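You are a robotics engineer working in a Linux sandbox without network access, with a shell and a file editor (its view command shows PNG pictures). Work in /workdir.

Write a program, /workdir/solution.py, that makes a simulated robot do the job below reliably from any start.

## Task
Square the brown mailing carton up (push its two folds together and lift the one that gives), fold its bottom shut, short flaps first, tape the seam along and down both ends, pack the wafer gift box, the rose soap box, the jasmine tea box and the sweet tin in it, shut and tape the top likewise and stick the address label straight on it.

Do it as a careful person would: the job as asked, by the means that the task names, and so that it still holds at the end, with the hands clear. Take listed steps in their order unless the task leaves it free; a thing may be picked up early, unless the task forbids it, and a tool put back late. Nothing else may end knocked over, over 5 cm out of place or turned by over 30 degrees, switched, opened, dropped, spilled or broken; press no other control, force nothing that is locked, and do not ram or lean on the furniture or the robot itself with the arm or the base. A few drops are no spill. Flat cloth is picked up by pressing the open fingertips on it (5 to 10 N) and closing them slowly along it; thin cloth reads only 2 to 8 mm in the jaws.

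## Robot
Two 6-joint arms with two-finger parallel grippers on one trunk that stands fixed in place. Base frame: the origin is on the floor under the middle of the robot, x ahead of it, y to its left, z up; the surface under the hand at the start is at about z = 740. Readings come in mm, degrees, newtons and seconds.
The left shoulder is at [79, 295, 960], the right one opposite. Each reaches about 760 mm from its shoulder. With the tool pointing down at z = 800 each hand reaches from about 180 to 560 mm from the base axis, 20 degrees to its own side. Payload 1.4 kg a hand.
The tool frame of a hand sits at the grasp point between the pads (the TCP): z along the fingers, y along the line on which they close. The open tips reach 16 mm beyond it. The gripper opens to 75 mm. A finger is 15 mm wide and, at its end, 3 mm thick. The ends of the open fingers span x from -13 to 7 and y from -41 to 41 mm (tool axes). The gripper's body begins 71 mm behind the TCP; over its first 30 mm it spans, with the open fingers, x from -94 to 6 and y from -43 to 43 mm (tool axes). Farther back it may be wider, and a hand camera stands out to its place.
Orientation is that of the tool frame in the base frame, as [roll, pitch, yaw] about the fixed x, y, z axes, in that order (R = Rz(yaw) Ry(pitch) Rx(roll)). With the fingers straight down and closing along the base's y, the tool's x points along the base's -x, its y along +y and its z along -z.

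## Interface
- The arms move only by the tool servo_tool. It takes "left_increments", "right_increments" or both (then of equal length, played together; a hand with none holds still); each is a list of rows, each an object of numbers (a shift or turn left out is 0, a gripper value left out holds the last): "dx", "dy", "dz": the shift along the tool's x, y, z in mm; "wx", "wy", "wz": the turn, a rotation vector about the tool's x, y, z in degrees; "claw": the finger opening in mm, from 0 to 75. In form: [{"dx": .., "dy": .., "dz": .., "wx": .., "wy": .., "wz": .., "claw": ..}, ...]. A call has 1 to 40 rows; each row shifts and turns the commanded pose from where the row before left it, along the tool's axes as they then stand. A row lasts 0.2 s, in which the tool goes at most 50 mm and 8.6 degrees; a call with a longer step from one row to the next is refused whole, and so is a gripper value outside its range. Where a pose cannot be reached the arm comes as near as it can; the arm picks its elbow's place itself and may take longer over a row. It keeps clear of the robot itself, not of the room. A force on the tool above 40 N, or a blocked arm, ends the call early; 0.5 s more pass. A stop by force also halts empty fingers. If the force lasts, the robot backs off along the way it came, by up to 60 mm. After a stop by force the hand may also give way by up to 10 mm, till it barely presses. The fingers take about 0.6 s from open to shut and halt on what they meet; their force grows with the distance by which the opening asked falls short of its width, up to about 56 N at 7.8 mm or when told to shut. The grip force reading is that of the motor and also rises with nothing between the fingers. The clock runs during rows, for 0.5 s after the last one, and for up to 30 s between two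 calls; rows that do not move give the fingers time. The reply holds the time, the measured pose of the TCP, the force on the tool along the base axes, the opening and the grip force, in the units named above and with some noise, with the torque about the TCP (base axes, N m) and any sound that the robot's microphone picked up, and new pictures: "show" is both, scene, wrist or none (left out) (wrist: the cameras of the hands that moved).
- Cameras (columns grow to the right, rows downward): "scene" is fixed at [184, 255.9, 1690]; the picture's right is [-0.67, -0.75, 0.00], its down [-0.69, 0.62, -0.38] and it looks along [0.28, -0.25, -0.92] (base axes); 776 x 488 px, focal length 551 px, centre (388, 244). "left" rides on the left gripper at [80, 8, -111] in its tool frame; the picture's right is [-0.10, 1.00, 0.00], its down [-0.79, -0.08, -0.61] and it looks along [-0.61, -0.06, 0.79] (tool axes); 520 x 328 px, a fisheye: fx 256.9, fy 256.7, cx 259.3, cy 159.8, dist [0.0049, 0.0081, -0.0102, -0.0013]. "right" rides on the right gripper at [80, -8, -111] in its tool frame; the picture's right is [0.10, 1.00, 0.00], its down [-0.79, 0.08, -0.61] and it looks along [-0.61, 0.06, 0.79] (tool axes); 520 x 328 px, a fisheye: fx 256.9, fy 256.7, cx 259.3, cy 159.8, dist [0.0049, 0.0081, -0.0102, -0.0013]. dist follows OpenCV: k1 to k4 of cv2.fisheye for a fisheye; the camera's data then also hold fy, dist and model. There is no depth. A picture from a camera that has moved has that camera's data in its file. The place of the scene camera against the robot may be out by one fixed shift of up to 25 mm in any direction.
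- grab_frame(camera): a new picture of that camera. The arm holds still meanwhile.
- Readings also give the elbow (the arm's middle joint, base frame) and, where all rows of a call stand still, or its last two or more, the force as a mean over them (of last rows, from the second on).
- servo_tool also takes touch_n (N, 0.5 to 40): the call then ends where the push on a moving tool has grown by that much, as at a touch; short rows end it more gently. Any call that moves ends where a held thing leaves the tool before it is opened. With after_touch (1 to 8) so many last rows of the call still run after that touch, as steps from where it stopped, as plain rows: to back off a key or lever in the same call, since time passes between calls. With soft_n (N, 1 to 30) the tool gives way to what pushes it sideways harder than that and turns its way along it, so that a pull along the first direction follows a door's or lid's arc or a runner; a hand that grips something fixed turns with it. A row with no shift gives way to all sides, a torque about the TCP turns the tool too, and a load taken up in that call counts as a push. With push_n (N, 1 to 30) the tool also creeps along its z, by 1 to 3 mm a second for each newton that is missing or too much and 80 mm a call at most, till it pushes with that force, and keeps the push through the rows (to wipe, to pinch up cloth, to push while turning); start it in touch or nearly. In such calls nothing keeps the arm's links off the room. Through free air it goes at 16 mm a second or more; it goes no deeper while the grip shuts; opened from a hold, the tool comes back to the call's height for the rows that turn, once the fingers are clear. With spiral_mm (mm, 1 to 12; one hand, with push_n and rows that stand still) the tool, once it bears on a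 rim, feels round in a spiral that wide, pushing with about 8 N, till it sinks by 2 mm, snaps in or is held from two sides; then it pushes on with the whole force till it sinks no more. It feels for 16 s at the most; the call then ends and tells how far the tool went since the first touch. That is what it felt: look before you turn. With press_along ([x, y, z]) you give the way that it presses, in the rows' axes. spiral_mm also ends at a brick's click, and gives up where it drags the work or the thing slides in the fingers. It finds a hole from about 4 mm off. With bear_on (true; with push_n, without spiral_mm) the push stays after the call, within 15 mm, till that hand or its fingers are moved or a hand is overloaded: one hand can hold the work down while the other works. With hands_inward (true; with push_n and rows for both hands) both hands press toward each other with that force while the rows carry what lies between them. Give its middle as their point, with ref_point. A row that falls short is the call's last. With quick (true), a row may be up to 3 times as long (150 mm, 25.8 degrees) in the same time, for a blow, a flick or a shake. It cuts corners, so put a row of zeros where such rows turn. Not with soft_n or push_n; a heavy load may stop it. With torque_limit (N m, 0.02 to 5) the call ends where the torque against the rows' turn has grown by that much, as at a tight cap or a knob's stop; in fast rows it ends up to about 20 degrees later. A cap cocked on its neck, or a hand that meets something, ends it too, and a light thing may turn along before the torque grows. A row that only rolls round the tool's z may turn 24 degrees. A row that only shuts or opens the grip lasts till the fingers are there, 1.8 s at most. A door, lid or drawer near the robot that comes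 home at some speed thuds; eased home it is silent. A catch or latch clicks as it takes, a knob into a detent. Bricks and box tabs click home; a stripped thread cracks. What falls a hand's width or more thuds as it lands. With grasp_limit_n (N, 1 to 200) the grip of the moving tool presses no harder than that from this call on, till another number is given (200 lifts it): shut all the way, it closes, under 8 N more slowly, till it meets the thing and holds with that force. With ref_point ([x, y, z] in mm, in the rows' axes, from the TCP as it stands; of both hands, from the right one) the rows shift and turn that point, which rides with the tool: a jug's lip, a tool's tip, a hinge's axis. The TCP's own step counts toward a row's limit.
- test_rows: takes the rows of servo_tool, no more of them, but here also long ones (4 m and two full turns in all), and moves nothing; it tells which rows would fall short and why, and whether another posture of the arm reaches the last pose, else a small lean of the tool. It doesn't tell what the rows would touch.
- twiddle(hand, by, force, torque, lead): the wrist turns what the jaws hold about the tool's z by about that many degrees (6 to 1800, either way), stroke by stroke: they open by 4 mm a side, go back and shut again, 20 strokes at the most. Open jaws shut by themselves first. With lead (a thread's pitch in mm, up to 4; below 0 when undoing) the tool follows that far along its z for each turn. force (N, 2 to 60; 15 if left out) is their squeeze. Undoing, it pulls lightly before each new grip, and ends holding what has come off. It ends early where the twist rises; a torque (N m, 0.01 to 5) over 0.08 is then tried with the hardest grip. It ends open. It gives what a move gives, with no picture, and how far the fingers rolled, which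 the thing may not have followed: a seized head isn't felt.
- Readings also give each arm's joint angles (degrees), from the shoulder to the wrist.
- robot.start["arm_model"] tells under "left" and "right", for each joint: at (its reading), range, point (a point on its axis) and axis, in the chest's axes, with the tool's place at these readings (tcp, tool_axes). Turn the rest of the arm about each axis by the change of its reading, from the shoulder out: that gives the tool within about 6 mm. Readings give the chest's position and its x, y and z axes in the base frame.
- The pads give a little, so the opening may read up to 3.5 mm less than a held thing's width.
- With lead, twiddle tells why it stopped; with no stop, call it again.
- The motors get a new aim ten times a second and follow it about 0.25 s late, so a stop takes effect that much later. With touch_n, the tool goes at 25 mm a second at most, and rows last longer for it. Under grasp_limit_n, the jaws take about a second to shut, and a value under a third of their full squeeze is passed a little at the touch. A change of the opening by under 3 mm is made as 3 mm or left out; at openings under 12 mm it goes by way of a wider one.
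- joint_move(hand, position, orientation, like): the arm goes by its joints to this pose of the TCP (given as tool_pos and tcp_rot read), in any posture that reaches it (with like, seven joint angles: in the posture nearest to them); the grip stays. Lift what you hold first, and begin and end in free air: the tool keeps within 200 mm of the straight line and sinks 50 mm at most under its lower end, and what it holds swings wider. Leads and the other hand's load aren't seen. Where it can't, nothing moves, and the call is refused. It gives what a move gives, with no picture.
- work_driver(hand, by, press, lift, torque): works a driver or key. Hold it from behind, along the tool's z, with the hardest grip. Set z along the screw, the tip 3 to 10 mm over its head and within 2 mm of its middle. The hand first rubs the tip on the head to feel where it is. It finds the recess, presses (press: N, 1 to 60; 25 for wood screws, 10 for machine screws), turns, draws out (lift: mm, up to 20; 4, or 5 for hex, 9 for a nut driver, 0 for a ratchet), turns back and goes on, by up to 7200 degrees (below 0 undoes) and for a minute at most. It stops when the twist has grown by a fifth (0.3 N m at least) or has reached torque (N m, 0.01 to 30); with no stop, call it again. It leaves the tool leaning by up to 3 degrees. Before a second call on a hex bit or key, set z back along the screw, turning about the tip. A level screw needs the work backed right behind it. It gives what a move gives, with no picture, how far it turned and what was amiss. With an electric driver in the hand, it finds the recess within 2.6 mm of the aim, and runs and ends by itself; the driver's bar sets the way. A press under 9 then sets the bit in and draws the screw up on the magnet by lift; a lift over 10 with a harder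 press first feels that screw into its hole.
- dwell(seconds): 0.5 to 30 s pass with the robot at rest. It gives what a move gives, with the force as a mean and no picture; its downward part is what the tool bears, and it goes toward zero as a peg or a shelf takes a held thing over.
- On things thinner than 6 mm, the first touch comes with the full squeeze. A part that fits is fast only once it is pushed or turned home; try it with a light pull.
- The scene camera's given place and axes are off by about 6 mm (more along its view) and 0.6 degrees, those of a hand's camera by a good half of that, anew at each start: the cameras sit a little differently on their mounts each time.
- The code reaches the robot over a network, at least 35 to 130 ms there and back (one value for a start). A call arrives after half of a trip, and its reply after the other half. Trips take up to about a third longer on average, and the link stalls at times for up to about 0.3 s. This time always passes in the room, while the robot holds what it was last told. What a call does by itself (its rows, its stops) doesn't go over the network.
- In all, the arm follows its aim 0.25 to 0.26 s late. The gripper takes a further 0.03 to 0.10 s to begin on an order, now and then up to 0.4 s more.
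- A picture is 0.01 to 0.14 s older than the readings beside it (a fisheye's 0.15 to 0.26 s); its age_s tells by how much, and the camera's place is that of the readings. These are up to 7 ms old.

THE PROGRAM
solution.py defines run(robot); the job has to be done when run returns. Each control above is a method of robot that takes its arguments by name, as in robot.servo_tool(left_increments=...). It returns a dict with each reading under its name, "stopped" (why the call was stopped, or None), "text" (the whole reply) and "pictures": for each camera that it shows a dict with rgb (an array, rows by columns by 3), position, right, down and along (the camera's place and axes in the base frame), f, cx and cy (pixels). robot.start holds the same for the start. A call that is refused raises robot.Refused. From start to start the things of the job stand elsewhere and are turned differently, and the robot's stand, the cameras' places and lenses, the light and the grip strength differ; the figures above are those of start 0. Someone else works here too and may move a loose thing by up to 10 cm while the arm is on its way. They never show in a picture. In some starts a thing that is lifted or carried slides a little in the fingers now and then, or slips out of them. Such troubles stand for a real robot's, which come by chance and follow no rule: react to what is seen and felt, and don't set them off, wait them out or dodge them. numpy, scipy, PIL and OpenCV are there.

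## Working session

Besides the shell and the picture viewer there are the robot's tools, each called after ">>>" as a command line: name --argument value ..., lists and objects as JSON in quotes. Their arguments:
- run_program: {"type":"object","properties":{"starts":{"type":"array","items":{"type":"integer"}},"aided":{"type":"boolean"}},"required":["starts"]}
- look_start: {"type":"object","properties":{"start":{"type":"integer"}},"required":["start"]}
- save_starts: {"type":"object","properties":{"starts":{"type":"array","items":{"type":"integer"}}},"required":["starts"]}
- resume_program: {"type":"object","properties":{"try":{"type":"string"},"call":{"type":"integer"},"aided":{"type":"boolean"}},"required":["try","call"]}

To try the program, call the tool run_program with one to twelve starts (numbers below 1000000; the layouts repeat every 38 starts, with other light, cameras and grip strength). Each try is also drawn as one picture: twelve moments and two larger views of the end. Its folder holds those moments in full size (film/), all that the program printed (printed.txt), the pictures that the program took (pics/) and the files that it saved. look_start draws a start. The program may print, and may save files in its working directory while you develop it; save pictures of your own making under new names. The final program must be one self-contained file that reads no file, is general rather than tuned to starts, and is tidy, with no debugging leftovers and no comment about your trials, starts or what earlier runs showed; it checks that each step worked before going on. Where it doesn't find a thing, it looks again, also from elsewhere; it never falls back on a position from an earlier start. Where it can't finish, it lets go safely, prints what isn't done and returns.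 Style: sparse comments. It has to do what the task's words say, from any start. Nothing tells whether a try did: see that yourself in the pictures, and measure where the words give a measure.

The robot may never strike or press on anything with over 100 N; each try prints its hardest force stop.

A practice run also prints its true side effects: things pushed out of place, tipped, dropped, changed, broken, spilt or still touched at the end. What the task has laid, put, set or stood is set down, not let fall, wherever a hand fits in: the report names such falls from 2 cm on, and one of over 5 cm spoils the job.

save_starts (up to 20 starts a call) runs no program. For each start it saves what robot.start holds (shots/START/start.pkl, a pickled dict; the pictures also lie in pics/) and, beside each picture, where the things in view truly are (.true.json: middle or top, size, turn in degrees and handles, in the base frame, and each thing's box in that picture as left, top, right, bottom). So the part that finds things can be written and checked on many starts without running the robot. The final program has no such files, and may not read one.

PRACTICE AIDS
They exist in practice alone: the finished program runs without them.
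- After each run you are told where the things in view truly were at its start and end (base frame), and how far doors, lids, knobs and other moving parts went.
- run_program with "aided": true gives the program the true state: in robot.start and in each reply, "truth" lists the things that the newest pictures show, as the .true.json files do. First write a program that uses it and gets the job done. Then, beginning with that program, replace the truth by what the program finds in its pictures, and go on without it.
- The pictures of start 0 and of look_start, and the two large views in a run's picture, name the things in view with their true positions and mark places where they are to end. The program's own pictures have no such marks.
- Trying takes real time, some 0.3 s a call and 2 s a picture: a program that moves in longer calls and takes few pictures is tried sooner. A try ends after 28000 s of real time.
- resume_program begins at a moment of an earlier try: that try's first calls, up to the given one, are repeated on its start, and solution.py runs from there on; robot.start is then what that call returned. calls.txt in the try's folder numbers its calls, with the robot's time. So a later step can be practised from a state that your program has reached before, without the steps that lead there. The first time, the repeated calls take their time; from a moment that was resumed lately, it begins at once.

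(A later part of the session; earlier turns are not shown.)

```bash
cd /workdir && cat src/base.py src/cam.py
```

```text
"""Makes up a mailing carton, packs it, tapes it and labels it."""
from itertools import product

import cv2
import numpy as np
from scipy import ndimage
from scipy.optimize import least_squares
from scipy.sparse.csgraph import dijkstra
from scipy.spatial.transform import Rotation

LEFT, RIGHT = HANDS = ("left", "right")
OTHER = {LEFT: RIGHT, RIGHT: LEFT}
SIDE = {LEFT: 1.0, RIGHT: -1.0}
UP = np.array([0.0, 0.0, 1.0])
DOWN = np.diag([-1.0, 1.0, -1.0])
TABLE = 740.0


class Trouble(Exception):
    """A step did not work out."""


class Slipped(Trouble):
    """The held thing left the fingers."""


# ---------------------------------------------------------------- geometry

def vec(*a):
    return np.array(a, float)


def norm(v):
    return np.linalg.norm(v, axis=-1)


def unit(v):
    v = np.asarray(v, float)
    return v / np.maximum(norm(v), 1e-12)[..., None]


def cos(deg):
    return np.cos(np.radians(deg))


def sin(deg):
    return np.sin(np.radians(deg))


def atan(y, x):
    return np.degrees(np.arctan2(y, x))


def wrap(a, period=360.0):
    return (a + period / 2) % period - period / 2


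def spin(axis, deg):
    i, j = (axis + 1) % 3, (axis + 2) % 3
    R = np.zeros(np.shape(deg) + (3, 3))
    R[..., axis, axis] = 1
    R[..., i, i] = R[..., j, j] = cos(deg)
    R[..., j, i] = sin(deg)
    R[..., i, j] = -R[..., j, i]
    return R


def rx(deg):
    return spin(0, deg)


def ry(deg):
    return spin(1, deg)


def rz(deg):
    return spin(2, deg)


def turned(w):
    return Rotation.from_rotvec(np.radians(w)).as_matrix()


def rotvec(R):
    return np.degrees(Rotation.from_matrix(R).as_rotvec())


def pose(p=(0, 0, 0), R=np.eye(3)):
    T = np.zeros(np.broadcast_shapes(np.shape(p)[:-1], R.shape[:-2]) + (4, 4))
    T[..., :3, :3], T[..., :3, 3], T[..., 3, 3] = R, p, 1
    return T


def inv(T):
    return np.linalg.inv(T)


def apply(T, p):
    return np.asarray(p, float) @ T[:3, :3].T + T[:3, 3]


def shifted(T, d):
    return pose(d) @ T


def raised(T, height):
    return shifted(T, UP * height)


def about(p, R):
    return pose(p, R) @ pose(-np.asarray(p, float))


def heading(T):
    return atan(T[1, 0], T[0, 0])


def placed(x, y, yaw):
    return pose((x, y, TABLE), rz(yaw))


def blend(A, B, s):
    s = np.asarray(s, float)[..., None]
    return pose(A[:3, 3] * (1 - s) + B[:3, 3] * s, A[:3, :3] @ turned(rotvec(A[:3, :3].T @ B[:3, :3]) * s))


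def apart(A, B):
    return norm(A[:3, 3] - B[:3, 3]), norm(rotvec(A[:3, :3].T @ B[:3, :3]))


def axes(z, x):
    """Tool axes with the fingers along z and the camera's side as near to x as may be."""
    z = unit(z)
    x = unit(np.asarray(x, float) - z * np.dot(x, z))
    return np.column_stack([x, np.cross(z, x), z])


def down(yaw=0.0, lean=0.0, roll=0.0):
    """Fingers down, the camera behind them as seen along yaw; the tips lean ahead and roll to the left."""
    return rz(yaw) @ ry(-lean) @ rx(roll) @ DOWN


def tips(p, R):
    """The tool pose that has the middle between the fingertips at p."""
    return pose(p, R) @ pose((2, 0, -16))


# ---------------------------------------------------------------- arm model

UPPER, FORE, WRIST = 264.0, float(np.hypot(245, 60)), 74.0
FORE_BEND = atan(60, 245)
TOOL = vec(44, 0, 166.3)
Q_LOW = vec(-147, -87, 22, -87, 3, -117)
Q_HIGH = vec(147, 117, 174, 87, 177, 117)
STIFFNESS = vec(80, 80, 80, 10, 10, 10) * 1000 * np.pi / 180


def chain(hand, q):
    """Tool pose, and the place and axis of each joint."""
    q1, q2, q3, q4, q5, q6 = np.moveaxis(np.asarray(q, float), -1, 0)
    R1 = rz(q1)
    base = vec(60, 300 * SIDE[hand], 960) + 0 * R1[..., 0]
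    shoulder = base + 20 * R1[..., 0]
    elbow = shoulder + UPPER * (R1 @ ry(q2))[..., 2]
    wrist = elbow + FORE * (R1 @ ry(q2 + q3 - FORE_BEND))[..., 2]
    R4 = R1 @ ry(q2 + q3 + q4 - 180)
    cross = wrist - WRIST * R4[..., 2]
    R = R4 @ rx(90 - q5) @ rz(-q6) @ DOWN
    places = np.stack([base, shoulder, elbow, wrist, cross, cross], -2)
    turns = np.stack([R1[..., 2], R1[..., 1], R1[..., 1], R1[..., 1], -R4[..., 0], R[..., 2]], -2)
    return pose(cross + R @ TOOL, R), places, turns


def solve(hand, T):
    """Joint angles for poses, and by how many degrees they stay inside their ranges."""
    T = np.asarray(T)
    R = T[..., :3, :3]
    x, y, z = np.moveaxis(T[..., :3, 3] - R @ TOOL - vec(60, 300 * SIDE[hand], 960), -1, 0)
    q1 = atan(y, x)
    M = rz(-q1) @ R @ DOWN
    roll = np.degrees(np.arcsin(np.clip(-M[..., 1, 2], -1, 1)))
    pitch = wrap(atan(M[..., 0, 2], M[..., 2, 2]) + 60) - 60
    r, z = np.hypot(x, y) - 20 + WRIST * sin(pitch), z + WRIST * cos(pitch)
    reach = np.hypot(r, z)
    bend = np.degrees(np.arccos(np.clip((reach ** 2 - UPPER ** 2 - FORE ** 2) / (2 * UPPER * FORE), -1, 1)))
    q2 = atan(r, z) - atan(FORE * sin(bend), UPPER + FORE * cos(bend))
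    q3 = bend + FORE_BEND
    q = np.stack([q1, q2, q3, pitch + 180 - q2 - q3, 90 - roll, -atan(M[..., 1, 0], M[..., 1, 1])], -1)
    return q, np.minimum(np.minimum(q - Q_LOW, Q_HIGH - q).min(-1), (UPPER + FORE - 3 - reach) * 0.7)


def wind_up(hand, q, force, at):
    """How far the soft joints must be led for the tool to exert a force at one of its points."""
    T, places, turns = chain(hand, q)
    point = T[..., :3, 3] + T[..., :3, :3] @ np.asarray(at, float)
    return (turns * np.cross(point[..., None, :] - places, np.asarray(force, float))).sum(-1) / STIFFNESS


def pressing(hand, T, force, at=(-2, 0, 14)):
    q = solve(hand, T)[0]
    return chain(hand, q + wind_up(hand, q, force, at))[0]


def read_pose(reply, hand):
    R = Rotation.from_euler("xyz", reply[hand + "_tcp_rot"], degrees=True).as_matrix()
    return pose(reply[hand + "_tool_pos"], R)


# ---------------------------------------------------------------- pictures

# Hue and its tolerance in degrees, range of saturation, range of brightness.
COLOURS = {"card": (31, 11, 0.27, 0.68, 0.1, 2), "table": (118, 42, 0.12, 0.5, 0.12, 2),
           "yellow": (54, 11, 0.5, 2, 0.15, 2), "pink": (-22, 32, 0.09, 0.5, 0.2, 2),
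           "teal": (172, 24, 0.22, 2, 0.1, 2), "red": (4, 12, 0.5, 2, 0.15, 2),
           "tape": (29, 11, 0.62, 2, 0.12, 2), "white": (0, 999, -1, 0.13, 0.62, 2), 
           "grey": (0, 999, -1, 0.2, -1, 0.5), "black": (0, 999, -1, 2, -1, 0.25), "paper": (30, 999, -1, 0.16, 0.55, 2)}


class View:
    """A picture with its camera; T takes camera axes (right, down, along) to the base frame."""

    def __init__(self, pic, gain=1.0):
        self.rgb = np.float32(pic["rgb"] * (gain / 255))
        u, _, vt = np.linalg.svd(np.column_stack([pic["right"], pic["down"], pic["along"]]))
        self.T = self.given = pose(pic["position"], u @ vt)
        self.f = vec(pic["f"], pic.get("fy", pic["f"]))
        self.c = vec(pic["cx"], pic["cy"])
        self.k = np.array(pic["dist"], float) if pic.get("model") == "fisheye" else None
        self.h, self.w = self.rgb.shape[:2]
        self.hsv = cv2.cvtColor(cv2.GaussianBlur(self.rgb, (0, 0), 0.7), cv2.COLOR_RGB2HSV)
        self.clear = np.ones((self.h, self.w), np.float32)
        if self.k is not None:
            self.clear[norm(np.indices((self.w, self.h)).T - self.c) > 272] = 0
        self.maps = {}

    def bent(self, t):
        k, t2 = self.k, t * t
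        return t * (1 + t2 * (k[0] + t2 * (k[1] + t2 * (k[2] + t2 * k[3]))))

    def pixels(self, c):
        if self.k is None:
            return c[..., :2] / np.maximum(c[..., 2:], 1e-3) * self.f + self.c
        r = np.maximum(np.hypot(c[..., 0], c[..., 1]), 1e-9)
        t = np.arctan2(r, c[..., 2])
        d = self.bent(np.minimum(t, 1.3)) + np.maximum(t - 1.3, 0)
        return c[..., :2] * (d / r)[..., None] * self.f + self.c

    def project(self, p):
        return self.pixels(apply(inv(self.T), p))

    def rays(self, px):
        n = (np.asarray(px, float) - self.c) / self.f
        if self.k is None:
            return unit(np.concatenate([n, np.ones(n.shape[:-1] + (1,))], -1))
        grid = np.linspace(0, 1.35, 400)
        t = np.interp(norm(n), self.bent(grid), grid)[..., None]
        return np.concatenate([unit(n) * np.sin(t), np.cos(t)], -1)

    def likeness(self, colour):
        if colour not in self.maps:
            hue, spread, s_low, s_high, v_low, v_high = COLOURS[colour]
            h, s, v = np.moveaxis(self.hsv, -1, 0)
            inside = [(spread - np.abs(wrap(h - hue))) / 6, (s - s_low) / 0.06, (s_high - s) / 0.06,
                      (v - v_low) / 0.06, (v_high - v) / 0.06]
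            self.maps[colour] = np.float32(np.clip(np.min(inside, 0) + 0.5, 0, 1))
        return self.maps[colour]

    def hide(self, points):
        hull = cv2.convexHull(np.int32(np.clip(self.project(points), -3000, 3000)))
        cv2.fillConvexPoly(self.clear, hull, 0)

    def hide_balls(self, middles, radii):
        for p, r in zip(apply(inv(self.T), middles), radii):
            if p[2] > 0.3 * norm(p):
                at = np.clip(self.pixels(p), -3000, 3000)
                cv2.circle(self.clear, (int(at[0]), int(at[1])), int(self.f[0] * (r + 5) / max(p[2], r)), 0, -1)

    def evidence(self, colour, points):
        """From 1 where the points show the colour to -1 where they do not; 0 where they are hidden."""
        px = self.project(points)
        return (2 * sample(self.likeness(colour), px) - 1) * sample(self.clear, px)


def sample(image, px):
    flat = np.float32(np.clip(px, -9, 3000)).reshape(-1, 2)
    padded = np.resize(flat, (len(flat) // 512 + 1, 512, 2))
    values = cv2.remap(image, padded, None, cv2.INTER_LINEAR).reshape((-1,) + image.shape[2:])
    return values[:len(flat)].reshape(px.shape[:-1] + image.shape[2:])


class Prism:
    """A convex part of a thing: an outline in its own x-y plane, drawn out along z."""

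    def __init__(self, outline, low, high, colour, rings=(0, 1), uprights=True, only=None):
        outline, n = np.array(outline, float), len(outline)
        ring = [np.c_[outline, np.full(n, z)] for z in (low, high)]
        sides = unit(np.cross(np.roll(ring[0], -1, 0) - ring[0], UP))
        self.colour, self.corners = colour, np.vstack(ring)
        self.normals = np.vstack([sides, -UP, UP])
        self.offsets = np.r_[(sides * ring[0]).sum(1), -low, high]
        edges = [(ring[k][i], ring[k][(i + 1) % n], (i, n + k)) for k in rings for i in only or range(n)]
        edges += [(ring[0][i], ring[1][i], ((i - 1) % n, i)) for i in range(n * uprights)]
        points = [(a + (b - a) * (i + 0.5) / count, unit(b - a), faces) for a, b, faces in edges
                  for count in [int(norm(b - a) / 8 + 0.3)] for i in range(count)]
        self.points, self.tangents, self.faces = (np.array([p[k] for p in points]) for k in range(3))

    def hit(self, origin, rays):
        """How far the rays, in the part's own axes, go before they enter it."""
        rate, room = rays @ self.normals.T, self.offsets - self.normals @ origin
        t = room / np.where(np.abs(rate) < 1e-9, 1e-9, rate)
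        enter, leave = np.where(rate < 0, t, 0).max(-1), np.where(rate >= 0, t, 1e9).min(-1)
        return np.where(enter < leave, enter, np.inf)


def slab(low, high, colour, **edges):
    (a, b, c), (x, y, z) = low, high
    return Prism([(a, b), (x, b), (x, y), (a, y)], c, z, colour, **edges)


def drum(middle, radius, low, high, colour, **edges):
    turn = np.linspace(0, 360, int(radius * 0.6) + 3, endpoint=False)
    return Prism(np.c_[cos(turn), sin(turn)] * radius + middle[:2], low, high, colour, **edges)


def visible_edges(view, parts, poses, others=()):
    """Points on the edges that the view shows: part, point and tangent in its axes, ray, way out, on the outline."""
    to_camera, found = inv(view.T) @ poses, []
    for i, (part, T) in enumerate(zip(parts, to_camera)):
        if len(part.points):
            front = (part.normals @ inv(T)[:3, 3] > part.offsets)[part.faces].sum(1)
            sharp = part.normals[part.faces].prod(1).sum(1) < 0.5
            k = (front == 1) | (front == 2) & sharp
            p = apply(T, part.points[k])
            out = unit(np.cross(part.tangents[k] @ T[:3, :3].T, p))
            out *= np.where(out @ apply(T, part.corners.mean(0)) > 0, -1, 1)[:, None]
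            found.append((np.full(k.sum(), i), part.points[k], part.tangents[k], p, out, front[k] == 1))
    index, points, tangents, p, out, outline = map(np.concatenate, zip(*found))
    beside, keep = unit(unit(p) + out * 1.5 / view.f[0]), p[:, 2] > 0.3 * norm(p)
    colours = np.array([part.colour for part in parts])[index]
    for i, (part, T) in enumerate([*zip(parts, poses), *others]):
        C = inv(T) @ view.T
        depth = np.where(index == i, np.inf, part.hit(C[:3, 3], beside @ C[:3, :3].T))
        keep &= depth > norm(p) + 8
        outline &= np.isinf(depth) | (colours != part.colour)
    return [a[keep] for a in (index, points, tangents, unit(p), out, outline, colours)]


def find_edges(view, parts, poses, reach, others=()):
    """Looks for the model's edges within reach pixels: by colour from afar, by contrast from near."""
    index, points, tangents, rays, out, outline, colours = visible_edges(view, parts, poses, others)
    step = 0.5 if reach < 4 else 1.0
    s = np.arange(-reach - 3, reach + 3.01, step)
    px = view.pixels(rays[:, None] + out[:, None] * s[:, None] / view.f[0])
    like = np.zeros(px.shape[:2])
    for colour in set(colours):
        like[colours == colour] = sample(view.likeness(colour), px[colours == colour])
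    k = int(3 / step)
    clear = ndimage.minimum_filter1d(sample(view.clear, px), 2 * k + 1)[:, k:-k] > 0.9
    s, rows = s[k:-k], np.arange(len(px))
    if reach < 4:
        rgb = sum(sample(view.rgb, view.pixels(rays[:, None] + (out[:, None] * np.r_[s[0] - 1, s[0] - 0.5, s, s[-1] + 0.5, s[-1] + 1][:, None]
                                                                + np.cross(rays, out)[:, None] * a) / view.f[0])) for a in (-1.5, 0, 1.5)) / 3
        change = rgb[:, 4:] - rgb[:, :-4]
        strength = norm(change - 0.6 * change.mean(-1, keepdims=True)) / (rgb.mean((1, 2))[:, None] + 0.1) * 8
        score = strength * clear * (like[:, 1:1 - 2 * k] > 0.3) * (1 - 0.5 * (s / reach) ** 2)
    else:
        smooth = ndimage.uniform_filter1d(like, 3)
        strength = smooth[:, 1:-5] - smooth[:, 5:-1]
        score = strength * clear * outline[:, None] * (1 - 0.35 * np.abs(s / reach))
    peak = np.clip(score.argmax(1), 1, len(s) - 2)
    peak = np.clip(peak - 1 + np.stack([strength[rows, peak + d] for d in (-1, 0, 1)]).argmax(0), 1, len(s) - 2)
    a, b, c = (strength[rows, peak + d] for d in (-1, 0, 1))
    offset = s[peak] + step * np.clip((a - c) / np.minimum(2 * (a - 2 * b + c), -1e-6), -1, 1)
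    good = (score.max(1) > 0.45) & (b >= np.maximum(a, c))
    seen = unit(rays + out * offset[:, None] / view.f[0])
    expected = int((clear[:, len(s) // 2] & (outline | good)).sum())
    return (index[good], points[good], tangents[good], seen[good] * view.f[0]), expected


def edge_errors(edges, to_camera):
    index, points, tangents, seen = edges
    T = to_camera[index]
    p = np.einsum("nij,nj->ni", T[:, :3, :3], points) + T[:, :3, 3]
    return (unit(np.cross(np.einsum("nij,nj->ni", T[:, :3, :3], tangents), p)) * seen).sum(1)


def softened(errors, scale):
    return np.sign(errors) * np.sqrt(np.log1p((errors / scale) ** 2))


def fit(views, parts, place, start, leeway, reaches=(14, 8, 5, 3, 2), cameras=None, others=()):
    """Varies the numbers that place the parts, and perhaps the cameras, till the edges lie on those in the pictures.
    Gives the numbers, the count of edge points that agree, and their share of those that should show."""
    start, leeway = vec(*start), vec(*leeway)
    u = np.zeros(len(start))
    cameras = cameras or (lambda x: [v.T for v in views])

    def errors(u):
        x = start + u * leeway
        poses = place(x)
        return np.concatenate([edge_errors(e, inv(T) @ poses) for e, T in zip(edges, cameras(x))])

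    for reach in reaches:
        poses = place(start + u * leeway)
        edges, expected = zip(*[find_edges(v, parts, poses, reach, others) for v in views])
        u = least_squares(lambda u: np.r_[softened(errors(u), 0.2 + reach / 4), 2 * u], u, max_nfev=8).x
        for v, T in zip(views, cameras(start + u * leeway)):
            v.T = T
    agree = int((np.abs(errors(u)) < max(1.3, reaches[-1] / 2)).sum())
    fit.last = edges, errors(u)
    return start + u * leeway, agree, agree / max(sum(expected), 1)
```

```bash
cd /workdir && cat src/room.py src/arms.py src/shapes.py
```

```text
# ---------------------------------------------------------------- clearance

def block(T, low, high):
    low, high = vec(*low), vec(*high)
    return T @ pose((low + high) / 2), np.abs(high - low) / 2


def block_gap(solid, points):
    d = np.abs(apply(inv(solid[0]), points)) - solid[1]
    return norm(np.maximum(d, 0)) + np.minimum(d.max(-1), 0)


def hand_balls(hand, opening):
    h, c = opening / 2, 8 * SIDE[hand]
    half = vec((-2, h + 2, 11, 5), (-5, h + 2, 0, 7), (-2, h + 4, -15, 8), (-22, h + 3, -15, 8), (-5, h + 7, -35, 11),
               (-42, h + 5, -36, 11), (-8, h + 9, -56, 15), (-75, h + 6, -58, 16), (-18, 22, -80, 23), (-72, 22, -80, 23))
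    middle = vec((-44, 0, -120, 32), (-44, 0, -175, 36), (20, c, -128, 9), (55, c, -128, 9), (88, c, -123, 19))
    return np.vstack([half, half * vec(1, -1, 1, 1), middle])


def arm_balls(hand, q, on_tool):
    """Middles and radii of balls that cover an arm and what rides on its tool."""
    T, places, turns = chain(hand, q)
    shoulder, elbow, wrist, cross = (places[..., i, :] for i in (1, 2, 3, 4))
    knee = elbow + 55 * np.cross(unit(wrist - elbow), turns[..., 2, :])
    ahead = -turns[..., 4, :]
    links = [(cross + 65 * ahead, 36), (wrist + 45 * ahead, 38), (wrist, 42), (elbow, 55)]
    links += [(wrist + (knee - wrist) * s, 38) for s in (0.2, 0.4, 0.6, 0.8)]
    links += [(shoulder + (elbow - shoulder) * s, 52) for s in (0.25, 0.5, 0.75)]
    tool = np.einsum("...ij,nj->...ni", T[..., :3, :3], on_tool[:, :3]) + T[..., None, :3, 3]
    return (np.concatenate([tool, np.stack([p for p, _ in links], -2)], -2),
            np.concatenate([on_tool[:, 3], [r for _, r in links]]))


class Room:
    """What the arms must keep clear of."""

    def __init__(self):
        self.solids = {"table": [block(pose(), (100, -1200, 500), (1500, 1200, TABLE))],
                       "robot": [block(pose(), (-300, -395, 700), (178, 395, 895)),
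                                 block(pose(), (-300, -170, 700), (0, 170, 1800))]}

    def gap(self, points, radii, skip=()):
        least = np.full(points.shape[:-2], 1e3)
        for name, solids in self.solids.items():
            if name not in skip:
                for solid in solids:
                    least = np.minimum(least, (block_gap(solid, points) - radii).min(-1))
        return least


def balls_gap(a, b):
    d = norm(a[0][..., :, None, :] - b[0][..., None, :, :]) - a[1][:, None] - b[1]
    return d.min((-1, -2))


def find_route(start, goal, gap, margin):
    """Joint waypoints from start to goal that keep the margin as well as the two ends allow."""
    scale = vec(7, 7, 6, 4.5, 3.5, 2.5)
    ends = np.array([start, goal])
    given = gap(ends) - 2

    def free(q):
        needed = (given + 0.12 * norm((q[:, None] - ends) * scale)).min(1)
        return gap(q) >= np.minimum(needed, margin)

    def linked(a, b):
        return free(np.linspace(a, b, int(norm((a - b) * scale) / 14) + 3)).all()

    if linked(start, goal):
        return [start, goal]
    rng = np.random.default_rng(0)
    for spread in (22, 35, 55):
        along = np.clip(rng.uniform(-0.3, 1.3, (500, 1)), 0, 1)
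        q = start + (goal - start) * along + rng.normal(size=(500, 6)) * rng.uniform(0.15, 1, (500, 1)) * spread
        q = np.clip(q, Q_LOW + 4, Q_HIGH - 4)
        nodes = np.vstack([ends, q[free(q)][:200]])
        cost = norm((nodes[:, None] - nodes) * scale) + 15
        checked = set()
        for _ in range(500):
            length, before = dijkstra(cost, indices=0, return_predecessors=True)
            if not np.isfinite(length[1]):
                break
            way = [1]
            while way[0]:
                way.insert(0, before[way[0]])
            for i, j in zip(way, way[1:]):
                if (i, j) not in checked and not linked(nodes[i], nodes[j]):
                    cost[i, j] = cost[j, i] = 0
                    break
                checked.add((i, j))
            else:
                return list(nodes[way])
    return None


# ---------------------------------------------------------------- moving

class Arms:
    """Turns poses into servo rows, and keeps track of what each hand was told and holds."""

    def __init__(self, robot, room):
        self.robot, self.room, self.reading = robot, room, robot.start
        self.flaws = dict.fromkeys(HANDS, (pose(), np.zeros(6)))
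        self.aim = {h: self.at(h) for h in HANDS}
        self.sent = {h: read_pose(self.reading, h) for h in HANDS}
        self.load = dict.fromkeys(HANDS)

    def zero_errors(self, hand, q):
        return self.flaws[hand][1] + wind_up(hand, q, -0.9 * UP, (-40, 0, -120))

    def truly(self, hand, motors):
        return self.flaws[hand][0] @ chain(hand, motors + self.zero_errors(hand, motors))[0]

    def motors(self, hand, T):
        """The motor angles that truly give these poses, and the degrees that they have to spare."""
        q, spare = solve(hand, inv(self.flaws[hand][0]) @ T)
        q = q - self.zero_errors(hand, q)
        return q, np.minimum(spare, np.minimum(q - Q_LOW, Q_HIGH - q).min(-1))

    def at(self, hand, reading=None):
        return self.truly(hand, solve(hand, read_pose(reading or self.reading, hand))[0])

    def opening(self, hand):
        return self.reading[hand + "_opening"]

    def force(self, hand):
        return vec(*(self.reading.get(hand + "_mean force") or self.reading[hand + "_contact_force"]))

    def balls(self, hand, q=None, opening=None, held=None):
        on_tool = hand_balls(hand, self.opening(hand) if opening is None else opening)
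        held = held or self.load[hand]
        if held:
            on_tool = np.vstack([on_tool, held["balls"]])
        return arm_balls(hand, solve(hand, self.at(hand))[0] if q is None else q, on_tool)

    def ease(self, hand, poses, skip=(), opening=None, held=None, other=True):
        """How comfortably a hand can take these poses: spare degrees, or half the spare millimetres."""
        poses = np.reshape(poses, (-1, 4, 4))
        spare = self.motors(hand, poses)[1]
        if spare.min() < -15:
            return spare.min() - 50
        balls = self.balls(hand, solve(hand, poses)[0], opening, held)
        gap = self.room.gap(*balls, skip).min()
        if other:
            gap = min(gap, balls_gap(balls, self.balls(OTHER[hand])).min() - 10)
        return min(spare.min(), gap / 2)

    def ease_both(self, paths, skip=(), opening=None):
        between = balls_gap(*(self.balls(h, solve(h, paths[h])[0], opening) for h in HANDS)).min()
        return min((between - 10) / 2, *(self.ease(h, paths[h], skip, opening, other=False) for h in HANDS))

    def command(self, hand, T):
        q = self.motors(hand, T)[0]
        if self.load[hand]:
            q = q + wind_up(hand, q, UP * self.load[hand]["weight"], self.load[hand]["middle"])
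        return chain(hand, np.clip(q, Q_LOW, Q_HIGH))[0]

    def move(self, paths, speed=200, claw=None, rest=0, turn=40, **options):
        """Leads the hands together through their waypoints, at speed mm and turn degrees a second."""
        paths = {h: np.reshape(p, (-1, 4, 4)) for h, p in paths.items()}
        track = {h: [self.sent[h]] for h in paths}
        for k in range(max(map(len, paths.values()))):
            goal = {h: self.command(h, p[min(k, len(p) - 1)]) for h, p in paths.items()}
            steps = [np.divide(apart(track[h][-1], goal[h]), (speed * 0.2, turn * 0.2)) for h in paths]
            n = max(1, int(np.ceil(np.max(steps))))
            for h in paths:
                track[h] += list(blend(track[h][-1], goal[h], np.arange(1, n + 1) / n))
        for h in paths:
            track[h] += track[h][-1:] * rest
            self.aim[h] = paths[h][-1]
        claw = claw if isinstance(claw, dict) else dict.fromkeys(paths, claw)
        for first in range(0, len(track[h]) - 1, 40):
            if not self.send({h: t[first:first + 41] for h, t in track.items()}, claw, options):
                return False
        return True

    def send(self, track, claw, options):
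        rows = {}
        for h, poses in track.items():
            steps = inv(np.array(poses[:-1])) @ np.array(poses[1:])
            values = np.hstack([steps[:, :3, 3], rotvec(steps[:, :3, :3])]).tolist()
            grip = {} if claw.get(h) is None else {"claw": float(claw[h])}
            rows[h + "_increments"] = [dict(zip(("dx", "dy", "dz", "wx", "wy", "wz"), v), **grip) for v in values]
        self.reading = reply = self.robot.servo_tool(**rows, **options)
        if not reply["stopped"] and "out of reach" not in reply["text"]:
            self.sent.update({h: poses[-1] for h, poses in track.items()})
            return True
        for h in track:
            self.sent[h], self.aim[h] = read_pose(reply, h), self.at(h)
        if "touch_n" in options and "touch" in (reply["stopped"] or ""):
            return False
        raise Trouble(reply["stopped"] or "a pose was out of reach")

    def go(self, hand, path, **options):
        return self.move({hand: path}, **options)

    def grip(self, hand, opening, **options):
        self.go(hand, self.aim[hand], claw=opening, **options)
        return self.opening(hand)

    def settle(self, hand, T, within=1.5):
        """Goes to a pose and works off what friction leaves of the way."""
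        self.go(hand, T, speed=100, rest=1)
        for _ in range(2):
            miss = T[:3, 3] - self.at(hand)[:3, 3]
            if norm(miss) > within:
                self.go(hand, shifted(self.aim[hand], np.clip(miss, -8, 8)), rest=1)

    def travel(self, hand, T, skip=(), margin=22, claw=None, rest=0):
        """Goes to a pose by a way that keeps clear of everything."""
        start, goal = solve(hand, self.aim[hand])[0], solve(hand, T)[0]
        if self.motors(hand, T)[1] < -4:
            raise Trouble("the %s hand cannot reach its place" % hand)
        other = self.balls(OTHER[hand])
        opening = max(self.opening(hand), claw or 0)

        def gap(q):
            balls = self.balls(hand, q, opening)
            return np.minimum(self.room.gap(*balls, skip), balls_gap(balls, other) - 10)

        way = find_route(start, goal, gap, margin) or find_route(start, goal, gap, margin / 3)
        if way is None:
            raise Trouble("there is no clear way for the %s hand" % hand)
        fine = chain(hand, np.vstack([np.linspace(a, b, int(np.abs(a - b).max() * 2) + 2)
                                      for a, b in zip(way, way[1:])]))[0]
        steps = inv(fine[:-1]) @ fine[1:]
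        pace = (36, 7) if self.load[hand] else (44, 7.6)
        rows = np.cumsum(np.maximum(norm(steps[:, :3, 3]) / pace[0], norm(rotvec(steps[:, :3, :3])) / pace[1]))
        marks = np.searchsorted(rows, np.linspace(0, rows[-1], int(rows[-1]) + 2)[1:-1])
        self.go(hand, [*fine[marks + 1], T], speed=248, turn=42.5, claw=claw, rest=rest)


def best(options, rate, what):
    """The option that rates highest; it must rate above zero."""
    score, choice = max(((rate(o), o) for o in options), key=lambda pair: pair[0])
    if score < -4:
        raise Trouble("no room or reach to " + what)
    return choice


# ---------------------------------------------------------------- the things
# A carton's frame lies on the table under its middle: x away from the robot, y to the left along the seam.

HALF_W, HALF_L, WALL, FLAP, BOARD = 75.0, 105.0, 101.0, 76.5, 3.8
OUT_W, OUT_L = HALF_W + BOARD, HALF_L + BOARD
HALF_TUBE = WALL / 2 + FLAP
RIM = {"bottom": FLAP + WALL, "top": BOARD / 2 + WALL}
ROLLER, ROLL, HANDLE = vec(141, -51, 30), vec(36.5, 7.3, 30), vec(-52, -21, 30)
GOODS = {"wafer gift box": (110, 50, 34, "yellow"), "rose soap box": (80, 52, 30, "pink"),
         "jasmine tea box": (75, 50, 38, "teal"), "sweet tin": (52, 52, 35, "red")}
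TOP_ONLY = dict(rings=(1,), uprights=False)


class Shape:
    """A thing's parts, and how its angles arrange them in its frame."""

    def __init__(self, parts, arrange=None, angles=(), leeway=(), yaws=(-90, 90)):
        self.parts, self.angles, self.leeway, self.yaws = parts, vec(*angles), leeway, yaws
        self.arrange = arrange or (lambda angles: pose(np.zeros((len(parts), 3))))
        corners = [apply(T, part.corners) for part, T in zip(parts, self.arrange(self.angles))]
        self.outline = cv2.convexHull(np.float32(np.vstack(corners)[:, :2]))[:, 0]
        rng = np.random.default_rng(0)
        count = 40 // len(parts) + 1
        self.probes = [(part.colour, 0.9 * rng.dirichlet(np.full(len(c), 1.5 / len(c)), count) @ c + 0.1 * c.mean(0))
                       for part, c in zip(parts, corners)]
        ways = rz(np.arange(0, 360, 15))[:, :, 0]
        reach = [next(r for r in range(0, 400, 4) if cv2.pointPolygonTest(
            self.outline, tuple(map(float, self.outline.mean(0) + r * way[:2])), True) < -12) for way in ways]
        self.probes.append(("table", vec(*self.outline.mean(0), 0) + ways * np.c_[reach]))

    def blocks(self, T):
        return [block(T @ P, part.corners.min(0), part.corners.max(0))
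                for part, P in zip(self.parts, self.arrange(self.angles))]


def carton_panels(shear, upper, lower):
    """Poses of the walls (far, left, near, right) and their flaps, about the middle of the upright tube."""
    poses = []
    for i in range(4):
        middle = vec(0, HALF_L, 0) if i % 2 else HALF_W * vec(cos(shear), sin(shear), 0)
        wall = pose(middle * (1 if i < 2 else -1), rz(90 * i + shear * (i % 2))) @ pose((BOARD / 2, 0, 0))
        hinge = UP * (WALL / 2 - BOARD * (i % 2))
        poses += [wall, wall @ pose(hinge, ry(-upper[i])), wall @ pose(-hinge, rx(180) @ ry(-lower))]
    return np.array(poses)


def carton_shape(end, flaps=(0, 0, 0, 0), leeway=(0.01,) * 5, shear=0):
    """The carton with its bottom or its top end up, or lying with its open end toward the robot."""
    parts = []
    for half, short in [(HALF_L, 0), (HALF_W, BOARD)] * 2:
        parts += [slab((-BOARD / 2, -half, short - WALL / 2), (BOARD / 2, half, WALL / 2 - short), "card")]
        parts += [slab((-BOARD / 2, 2 - half, 0), (BOARD / 2, half - 2, FLAP - short / 3), "card")] * 2

    def arrange(a):
        if end in RIM:
            return raised(carton_panels(a[0], a[1:], 90 * (end == "top")), RIM[end] - WALL / 2)
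        body = pose((0, HALF_W * sin(a[0]), BOARD + HALF_W * cos(a[0])), ry(-90))
        return body @ carton_panels(a[0], a[1:], 90 * (end == "tipped"))

    return Shape(parts, arrange, (shear, *flaps), leeway)


def good_shape(x, y, z, colour):
    if x == y:
        return Shape([drum((0, 0), x / 2, 0, z, colour)], yaws=(0, 1))
    return Shape([slab((-x / 2, -y / 2, 0), (x / 2, y / 2, z), colour)])


SHAPES = {
    "flat carton": Shape([slab((-127, -255, 9), (127, -45, 12.9), "card", **TOP_ONLY),
                          slab((-122, -150, 0), (122, 0, BOARD), "card", **TOP_ONLY),
                          slab((-127, -105, 0), (127, 105, 4.5), "card", **TOP_ONLY)],
                         lambda a: np.array([pose(), pose((0, 105, 3.5), rx(-2)), pose()]), yaws=(-75, 75)),
    "gun": Shape([slab((-152, -32, 16), (-23, -10, 44), "red"), drum(ROLL, 54, 6.5, 54.5, "tape"),
                  drum(ROLL, 36, 56, 58, "red", **TOP_ONLY), drum(ROLLER, 11.5, 0, 57, "black")], yaws=(-180, 180)),
    "feeder": Shape([slab((-51, -59, 0), (58, 59, 74.3), "grey"),
                     slab((-83.5, -38.5, 75), (31.5, 38.5, 76), "white", **TOP_ONLY)], yaws=(-75, 75)),
    "leaflet": Shape([slab((0, -210, 0), (4, 210, 297), "paper")],
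                     lambda a: pose((0, 0, 0), ry(a)), (27,), (2,), yaws=(-75, 75)),
    **{name: good_shape(*size) for name, size in GOODS.items()}}


def finger_shape():
    """Straight stretches of the open fingers' outline as the hand's own camera sees it."""
    plates = [Prism(outline, -0.1, 0, "black", uprights=False, only=(0,)) for outline in (
        [(-35.5, 0), (-54.6, -30), (0, -30)], [(64.9, -42), (52.3, -12), (38, -42)], [(48.6, -2), (45.8, 14), (38, -2)])]
    poses = np.array([pose((0, 41.5, 0), rx(90))] + [pose((0, 0, 0), rz(90) @ rx(90))] * 2)
    return plates * 2, np.vstack([poses, np.diag([1, -1, 1, 1]) @ poses])
```

```bash
cd /workdir && cat src/eyes.py src/job.py src/dbg.py src/x.py xb.py dry.py dev.py
```

```text
# ---------------------------------------------------------------- seeing

class Eyes:
    """Finds the things in the pictures, and learns from them how the cameras and the arms are truly set."""

    def __init__(self, robot, arms):
        self.robot, self.arms = robot, arms
        self.gain = dict.fromkeys(("scene", *HANDS), np.ones(3))
        self.askew = dict.fromkeys(("scene", *HANDS), pose())
        self.places, self.shapes = {}, dict(SHAPES)

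    def view(self, camera, reading=None):
        reading = reading or self.arms.reading
        if camera not in reading["pictures"]:
            reading["pictures"][camera] = self.robot.grab_frame(camera=camera)["pictures"][camera]
        view = View(reading["pictures"][camera], self.gain[camera])
        view.camera = camera
        if camera in HANDS:
            view.motors = solve(camera, read_pose(reading, camera))[0]
            view.given = inv(read_pose(reading, camera)) @ view.given
        view.T = self.camera_pose(view)
        view.hide(list(product((-40, 70, 180), (-395, 0, 395), (893,))))
        for hand in HANDS:
            T, half = self.arms.at(hand, reading), reading[hand + "_opening"] / 2
            if hand != camera:
                view.hide_balls(*self.arms.balls(hand, solve(hand, T)[0], 2 * half))
                continue
            finger = [*product((-16, 5), (half, half + 8), (17,)), *product((-90, 0), (half, half + 30), (-45, -72))]
            for corners in (finger, finger * vec(1, -1, 1), list(product((-94, 0), (-47, 0, 47), (-63, -150)))):
                view.hide(apply(T, corners))
            if self.arms.load[hand]:
                balls = self.arms.load[hand]["balls"]
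                view.hide_balls(apply(T, balls[:, :3]), balls[:, 3])
        return view

    def camera_pose(self, view):
        holder = self.arms.truly(view.camera, view.motors) if view.camera in HANDS else pose()
        return holder @ view.given @ self.askew[view.camera]

    def others(self, name):
        return [(part, T @ P) for other, T in self.places.items() if other != name for shape in [self.shapes[other]]
                for part, P in zip(shape.parts, shape.arrange(shape.angles))]

    def refine(self, name, views, guess, reaches=(14, 8, 5, 3, 2)):
        shape = self.shapes[name]

        def frame(x):
            return guess @ pose((x[0], x[1], 0), rz(x[2]))

        x, count, share = fit(views, shape.parts, lambda x: frame(x) @ shape.arrange(x[3:]), (0, 0, 0, *shape.angles),
                              (30, 30, np.ptp(shape.yaws) / 8, *shape.leeway), reaches, others=self.others(name))
        return dict(T=frame(x), angles=x[3:], count=count, share=share * min(count / 24, 1))

    def candidates(self, name, views, near, spread):
        """The poses at which the thing's colours fit the pictures best."""
        shape = self.shapes[name]
        step = max(7, np.ptp(shape.outline, axis=0).min() / 12)
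        grid = np.mgrid[-spread:spread:step, -spread:spread:step, 0:1].reshape(3, -1).T + near[:3, 3]
        grid = grid[(grid[:, 0] > 100) & (grid[:, 0] < 1000)]
        yaws = np.arange(*shape.yaws, 12) + heading(near) * (name == "carton")
        poses = pose(grid[:, None], rz(yaws)).reshape(-1, 4, 4)
        for thinning, keep in ((8, 3000), (1, 400)):
            score = sum(view.evidence(colour, points[::thinning] @ poses[:, :3, :3].transpose(0, 2, 1)
                                      + poses[:, None, :3, 3]).sum(1) for view in views for colour, points in shape.probes)
            poses = poses[np.argsort(-score)[:keep]]
        picked = []
        for T in poses:
            if len(picked) < 5 and all(np.any(np.greater(apart(T, P), (3 * step, 30))) for P in picked):
                picked.append(T)
        return picked

    def locate(self, name, views, guess=None):
        """Tries the guess first, then its surroundings; with no guess, the whole table."""
        tries = [] if guess is None else [self.refine(name, views, guess)]
        if not tries or tries[0]["share"] < 0.62:
            near, spread = (placed(550, 0, 0), 720) if guess is None else (guess, 140)
            tries += [self.refine(name, views, T) for T in self.candidates(name, views, near, spread)]
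        found = max(tries, key=lambda t: t["share"] ** 2 * t["count"])
        if found["share"] < 0.42:
            return None
        self.places[name] = found["T"]
        return found

    def learn_mounts(self, readings):
        parts, poses = finger_shape()
        for hand in HANDS:
            views = [View(r["pictures"][hand]) for r in readings]
            given = inv(read_pose(readings[0], hand)) @ views[0].T
            for view in views:
                view.T = given
            x = fit(views, parts, lambda x: poses, (0, 0, 0), (4, 4, 4), cameras=lambda x: [given @ pose(x)] * len(views))[0]
            self.askew[hand] = pose(x)

    def learn_colours(self, views):
        """Balances each camera so that the flat carton has the same brown in all of them."""
        points = apply(self.places["flat carton"], list(product(range(-100, 101, 20), range(-230, 81, 20), [10])))
        for camera in self.gain:
            seen = np.vstack([sample(v.rgb, v.project(points))[v.evidence("card", points) > 0.3]
                              for v in views if v.camera == camera])
            if len(seen) > 10:
                gain = vec(1, 0.783, 0.55) / np.median(seen / seen.sum(1, keepdims=True), 0)
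                self.gain[camera] = np.clip(self.gain[camera] * gain / gain.mean(), 0.85, 1.15)

    def learn_flaws(self, views, reaches):
        """Fits the joints' zero errors, the cameras' errors and the things' places to all the views at once.
        The tool is known to be read well where it stood at the start."""
        names, askew, places = list(self.places), dict(self.askew), dict(self.places)
        flaws = self.arms.flaws
        home = {h: solve(h, read_pose(self.robot.start, h))[0] for h in HANDS}

        def cameras(x):
            self.askew["scene"] = pose(x[:3], turned(x[3:6]))
            for hand, v in zip(HANDS, x[6:36].reshape(2, 15)):
                self.askew[hand] = pose(askew[hand][:3, 3], turned(v[:3]))
                flaws[hand] = pose((0, 0, 0), turned(v[3:6])), v[9:]
                miss = (self.arms.truly(hand, home[hand]) - chain(hand, home[hand])[0])[:3, 3]
                flaws[hand] = shifted(flaws[hand][0], v[6:9] - miss), v[9:]
            return [self.camera_pose(view) for view in views]

        def place(x):
            for name, v in zip(names, x[36:].reshape(-1, 3)):
                self.places[name] = places[name] @ pose((v[0], v[1], 0), rz(v[2]))
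            return np.vstack([self.places[n] @ self.shapes[n].arrange(self.shapes[n].angles) for n in names])

        usual = [0, 0, 0, 0, -0.7, 0, 2, 0, 1, 0, 0.5, 0, 0, 0, 0]
        leeway = [0.5, 0.5, 0.5, 0.5, 1, 0.1, 5, 5, 5, 0.5, 1.3, 1.3, 6, 1.3, 7]
        x, _, share = fit(views, [p for n in names for p in self.shapes[n].parts], place,
                          [0] * 6 + usual * 2 + [0, 0, 0] * len(names),
                          [20] * 3 + [1] * 3 + leeway * 2 + [60, 60, 10] * len(names), reaches, cameras)
        cameras(x)
        place(x)
        return share

    def table_outline(self, views):
        grid = np.moveaxis(np.mgrid[0:1100:5, -800:800:5, TABLE:TABLE + 1][..., 0], 0, -1)
        votes = sum(view.evidence("table", grid) for view in views)
        patches, _ = ndimage.label(ndimage.binary_opening(votes > 0.5, iterations=3))
        sizes = np.bincount(patches.ravel())
        green = grid[(patches > 0) & (sizes[patches] > 0.1 * sizes[1:].max())]
        covered = apply(self.places["flat carton"], list(product((-110, 110), (-240, 90), [0])))
        return cv2.convexHull(np.float32(np.vstack([green, covered])[:, :2]))[:, 0]


# ---------------------------------------------------------------- the job

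PARK = {h: pose((290, 430 * SIDE[h], 960), down(5 * SIDE[h], 0)) for h in HANDS}


class Job:
    def __init__(self, robot):
        self.robot, self.room = robot, Room()
        self.arms = Arms(robot, self.room)
        self.eyes = Eyes(robot, self.arms)
        self.table = self.spot = self.gun_home = None

    def survey(self):
        """Looks over the table from several postures, and learns from that where everything is."""
        arms, eyes = self.arms, self.eyes

        def stance(h, x, y, z, yaw, lean, roll):
            return pose((x, y * SIDE[h], z), down(yaw * SIDE[h], lean, roll * SIDE[h]))

        ahead, inward, outward = (270, 150, 950, -10, 0, 0), (400, 310, 985, -75, 12, 15), (350, 130, 965, 35, 0, -25)
        readings = []
        for left, right in ((ahead, ahead), (inward, outward), (outward, inward)):
            arms.move({LEFT: stance(LEFT, *left), RIGHT: stance(RIGHT, *right)}, claw=75, rest=2, show="wrist")
            readings.append(arms.reading)
        arms.move(PARK, rest=2, show="both")
        readings.append(arms.reading)
        self.take_stock(readings)

    def take_stock(self, readings):
        arms, eyes = self.arms, self.eyes
        eyes.learn_mounts(readings)

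        def views():
            return [eyes.view("scene", readings[-1])] + [eyes.view(h, r) for r in readings for h in HANDS]

        first = next((view for view in views() if eyes.locate("flat carton", [view])), None)
        if first is None:
            raise Trouble("the carton is not to be seen")
        eyes.learn_colours(views())
        eyes.learn_flaws(views(), (32, 24, 16, 10, 6))
        for name in SHAPES:
            eyes.locate(name, views(), eyes.places.get(name))
        print('share', eyes.learn_flaws(views(), (8, 5, 3, 2, 2)))
        arms.aim = {h: arms.at(h) for h in HANDS}
        self.table = eyes.table_outline(views())

import pickle,builtins,base64,traceback,time,copy
_out=open('out.txt','w')
def print(*a): builtins.print(*a,file=_out,flush=True)
np.set_printoptions(precision=1,suppress=True,linewidth=170)
STATE=None
TRUTH={}
def short(n): return n.replace('brown mailing carton','c')
class Proxy:
    def __init__(s,r):
        s.r=r; s.start=r.start; s.Refused=r.Refused; s.log=[]; s.job=None; s.quiet=False
    def snap(s):
        j=s.job
        if j is None: return None
        return copy.deepcopy({n:{k:v for k,v in o.__dict__.items() if k not in('robot','room','arms','eyes','reading','shapes','take_stock')} for n,o in parts(j).items()})
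    def note(s,r):
        s.log.append(dict(r))
        if r.get('pictures') and r.get('truth'):
            f={short(t['name']):t for t in r['truth']}; TRUTH.update(f)
            for t in f.values(): t['call']=len(s.log)-1
            print('    T',' '.join('%s=%d'%(''.join(w[0] for w in n.split()[1:]),t['now']) for n,t in sorted(f.items()) if 'now' in t),*['%s %s %s %s;'%(n[:8],np.int_(t.get('centre',t.get('top'))),t.get('yaw'),t.get('tilt','')) for n,t in f.items() if n in WATCH])
    def __getattr__(s,name):
        def call(**k):
            if s.log and s.log[-1] is not None: s.log[-1].setdefault('state',s.snap())
            r=getattr(s.r,name)(**k)
            if name=='servo_tool':
                st=[f.name for f in traceback.extract_stack() if f.name not in('call','send','move','go','run','main','<lambda>','attempt')][-2:]
                for h in HANDS:
                    if h+'_increments' in k:
                        print('#%d'%len(s.log),'/'.join(st),h[0],'t',r['t'],np.int_(np.round(r[h+'_tool_pos'])),'e',np.int_(np.round(vec(*r[h+'_tool_pos'])-s.job.arms.aim[h][:3,3])),'F',vec(*(r.get(h+'_mean force') or r[h+'_contact_force'])),'op',r[h+'_opening'])
            extra=[l[:220] for l in r['text'].split('\n') if l and not l.startswith(('left_','right_','chest','t:','left joints','right joints','stops so far')) and 'png' not in l]
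            if extra: print('  TEXT',extra)
            s.note(r)
            return r
        return call
WATCH=['c','c inside','red tape gun']
def parts(j): return dict(job=j,**{n:getattr(j,n) for n in('arms','room','eyes') if hasattr(j,n)})
def mark(name):
    P.log[-1]['state']=P.snap(); print('=== %s at call %d%s'%(name,len(P.log)-1,'' if 't' in P.log[-1] else ' (no readings)'))
def pic(*cams):
    for c in cams: P.grab_frame(camera=c)
def run(robot):
    global P
    P=Proxy(robot)
    st=pickle.loads(base64.b64decode(STATE)) if STATE else None
    if st: P.log=[None]*st['n']; P.start=dict(st['reading'],**robot.start); TRUTH.update(st['truth'])
    P.note(P.start)
    j=P.job=Job(P)
    if st:
        for n,o in parts(j).items(): o.__dict__.update(st['state'].get(n,{}))
    try: main(j)
    except Exception: print(traceback.format_exc()[-1500:])
    finally:
        mark('end'); pickle.dump(P.log,open('log.pkl','wb'))
VERB=[False]; LOUD=[]
_ease=Arms.ease
def ease(s,hand,poses,skip=(),opening=None,held=None,other=True):
    v=_ease(s,hand,poses,skip,opening,held,other)
    if VERB[0]:
        q,sp=solve(hand,np.reshape(poses,(-1,4,4))); k=int(np.argmin(sp)); b=s.balls(hand,q,opening,held)
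        G={n:np.min([block_gap(x,b[0])-b[1] for x in S],0) for n,S in s.room.solids.items() if n not in skip and S}
        n=min(G,key=lambda n:G[n].min())
        print('      ease %s %.0f: spare %.0f at %d %s; %s %.0f at %s; other %.0f'%(hand,v,sp[k],k,np.int_(q[k]),n,G[n].min(),np.int_(np.unravel_index(G[n].argmin(),G[n].shape)),balls_gap(b,s.balls(OTHER[hand])).min() if other else 999))
    return v
Arms.ease=ease
_best=best
def best(options,rate,what):
    options=list(options); t=time.time()
    VERB[0]=what in LOUD; sc,ch=max(((rate(o),o) for o in options),key=lambda p:p[0])
    print('   best',what,'%.1f'%sc,str(ch).replace('\n','').replace('np.float64','')[:150],'(%d, %.1fs)'%(len(options),time.time()-t))
    VERB[0]=True; rate(ch); VERB[0]=False
    return _best([ch],rate,what)
def main(j):
    WATCH[:]=[]
    j.take_stock=lambda r:None
    try: j.survey()
    finally: del j.take_stock
import sys,pickle,glob,base64,os
src=''.join(open(f'src/{f}.py').read() for f in open('order.txt').read().split()+['dbg','x'])
if len(sys.argv)>1:
    d=__import__('rd').rd(sys.argv[1]); n=int(sys.argv[2])
    L=pickle.load(open(d+'/log.pkl','rb'))
    rd=[r for r in L[:n+1] if r and 'left_tool_pos' in r][-1]
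    truth={t['name'].replace('brown mailing carton','c'):t for r in L[:n+1] if r and r.get('pictures') for t in r.get('truth') or []}
    st=dict(n=n,state=L[n]['state'],truth=truth,reading={k:v for k,v in rd.items() if k not in('pictures','state','truth')})
    src=src.replace('STATE=None','STATE=%r'%base64.b64encode(pickle.dumps(st)).decode()); print('resume',d,'t',rd['t'])
compile(src,'solution.py','exec')
open('solution.py','w').write(src)
import sys,pickle,io,json,numpy as np
from dev import truth0
src=open('solution.py').read().replace("_out=open('out.txt','w')","import io; _out=io.StringIO()").replace("pickle.dump(P.log,open('log.pkl','wb'))","pass")
src=src.replace('raise Trouble("the ','print("DRY the ')
src=src.replace('T = true_carton(guess, shape)','T = guess')
def dry(s):
    ns={}; exec(compile(src,'solution.py','exec'),ns)
    class Fake:
        Refused=type('Refused',(Exception,),{})
        def __init__(f):
            f.start=dict(pickle.load(open(f'shots/{s}/start.pkl','rb')),truth=list(truth0(s).values()))
            if ns['STATE']: f.start=pickle.loads(ns['base64'].b64decode(ns['STATE']))['reading']
            f.o=dict(f.start,stopped=None,text='',pictures={}); f.T={h:ns['read_pose'](f.o,h) for h in('left','right')}
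        def servo_tool(f,**k):
            for h in f.T:
                rows=k.get(h+'_increments',[])
                for r in rows:
                    d=[r['dx'],r['dy'],r['dz']]; w=[r['wx'],r['wy'],r['wz']]
                    assert np.linalg.norm(d)<=50 and np.linalg.norm(w)<=8.6,(d,w)
                    f.T[h]=f.T[h]@ns['pose'](d,ns['turned'](w))
                    if 'claw' in r: f.o[h+'_opening']=r['claw']
                if rows: n=len(rows)
                f.o[h+'_tool_pos']=f.T[h][:3,3]; f.o[h+'_tcp_rot']=ns['Rotation'].from_matrix(f.T[h][:3,:3]).as_euler('xyz',degrees=True)
            f.o['t']=round(f.o['t']+n*.2+.6,1)
            return dict(f.o)
        def grab_frame(f,**k): return dict(f.o)
        dwell=grab_frame
    ns['run'](Fake()); return ns['_out'].getvalue()
if __name__=='__main__':
    t=dry(int(sys.argv[1])).split('\n')
    print('\n'.join(l for l in t if not l.startswith('#'))); print([l for l in t if l.startswith('#')][-1:])
import pickle,json,glob,os,sys
from mont import mont
from rd import rd
for _f in open('/workdir/order.txt').read().split():
    exec(compile(open(f'/workdir/src/{_f}.py').read(),f'src/{_f}.py','exec'))
np.set_printoptions(precision=1,suppress=True,linewidth=170)
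def box_edges(c,size,yaw):
    P=np.array([[x,y,z] for x in(-1,1) for y in(-1,1) for z in(-1,1)])*np.array(size)/2
    P=P@rz(yaw).T+c
    return [(P[i],P[j]) for i in range(8) for j in range(i) if bin(i^j).count('1')==1]
def draw(v,edges,scale=2,img=None,col=(255,0,255),T=None):
    if img is None: img=cv2.resize(v.rgb[...,::-1],None,fx=scale,fy=scale,interpolation=cv2.INTER_CUBIC)
    for a,b in edges:
        p=(v.project(np.linspace(a,b,12),T)+0.5)*scale-0.5
        cv2.polylines(img,[np.round(np.clip(p,-1e4,1e4)*16).astype(np.int32)],False,col,1,cv2.LINE_AA,4)
    return img
def truth0(s):
    T={}
    for c in ['scene','left','right']:
        for t in json.load(open(f'/workdir/shots/{s%38}/pics/000_{c}.true.json'))['things']: T[t['name']]=t
    return T
def load(run):
    return pickle.load(open(rd(run)+'/log.pkl','rb'))
def rectify(v,F,x0,x1,y0,y1,k=3,grid=20):
    xs=np.arange(x0,x1,1/k); ys=np.arange(y1,y0,-1/k)
    X,Y=np.meshgrid(xs,ys); p=v.project(apply(F,np.stack([X,Y,0*X],-1))).astype(np.float32)
    im=cv2.remap(np.uint8(np.clip(v.rgb[...,::-1]*255,0,255)),p[...,0],p[...,1],cv2.INTER_CUBIC)
    if grid:
        for x in range(int(np.ceil(x0/grid))*grid,x1,grid):
            for y in range(int(np.ceil(y0/grid))*grid,y1,grid): cv2.circle(im,(int((x-x0)*k),int((y1-y)*k)),1,(255,255,0),-1)
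            cv2.putText(im,str(x),(int((x-x0)*k)-8,10),0,.35,(255,255,0))
        for y in range(int(np.ceil(y0/grid))*grid,y1,grid): cv2.putText(im,str(y),(0,int((y1-y)*k)+4),0,.35,(255,255,0))
    return im
def overlay(v,parts,poses,edges=None,scale=2,others=()):
    im=np.uint8(np.clip(v.rgb[...,::-1]*255*(0.75+0.25*v.clear[...,None])+(1-v.clear[...,None])*vec(40,0,0),0,255))
    im=cv2.resize(im,None,fx=scale,fy=scale,interpolation=cv2.INTER_CUBIC)
    E=visible_edges(v,parts,poses,others)
    for p,o in zip(v.pixels(E[3]),E[5]): cv2.circle(im,tuple(np.int32(((p+.5)*scale-.5)*16)),20,(255,0,255) if o else (255,255,0),-1,cv2.LINE_AA,4)
    if edges is not None:
        for p in v.pixels(edges[3]): cv2.circle(im,tuple(np.int32(((p+.5)*scale-.5)*16)),14,(0,255,0),-1,cv2.LINE_AA,4)
    return im
```

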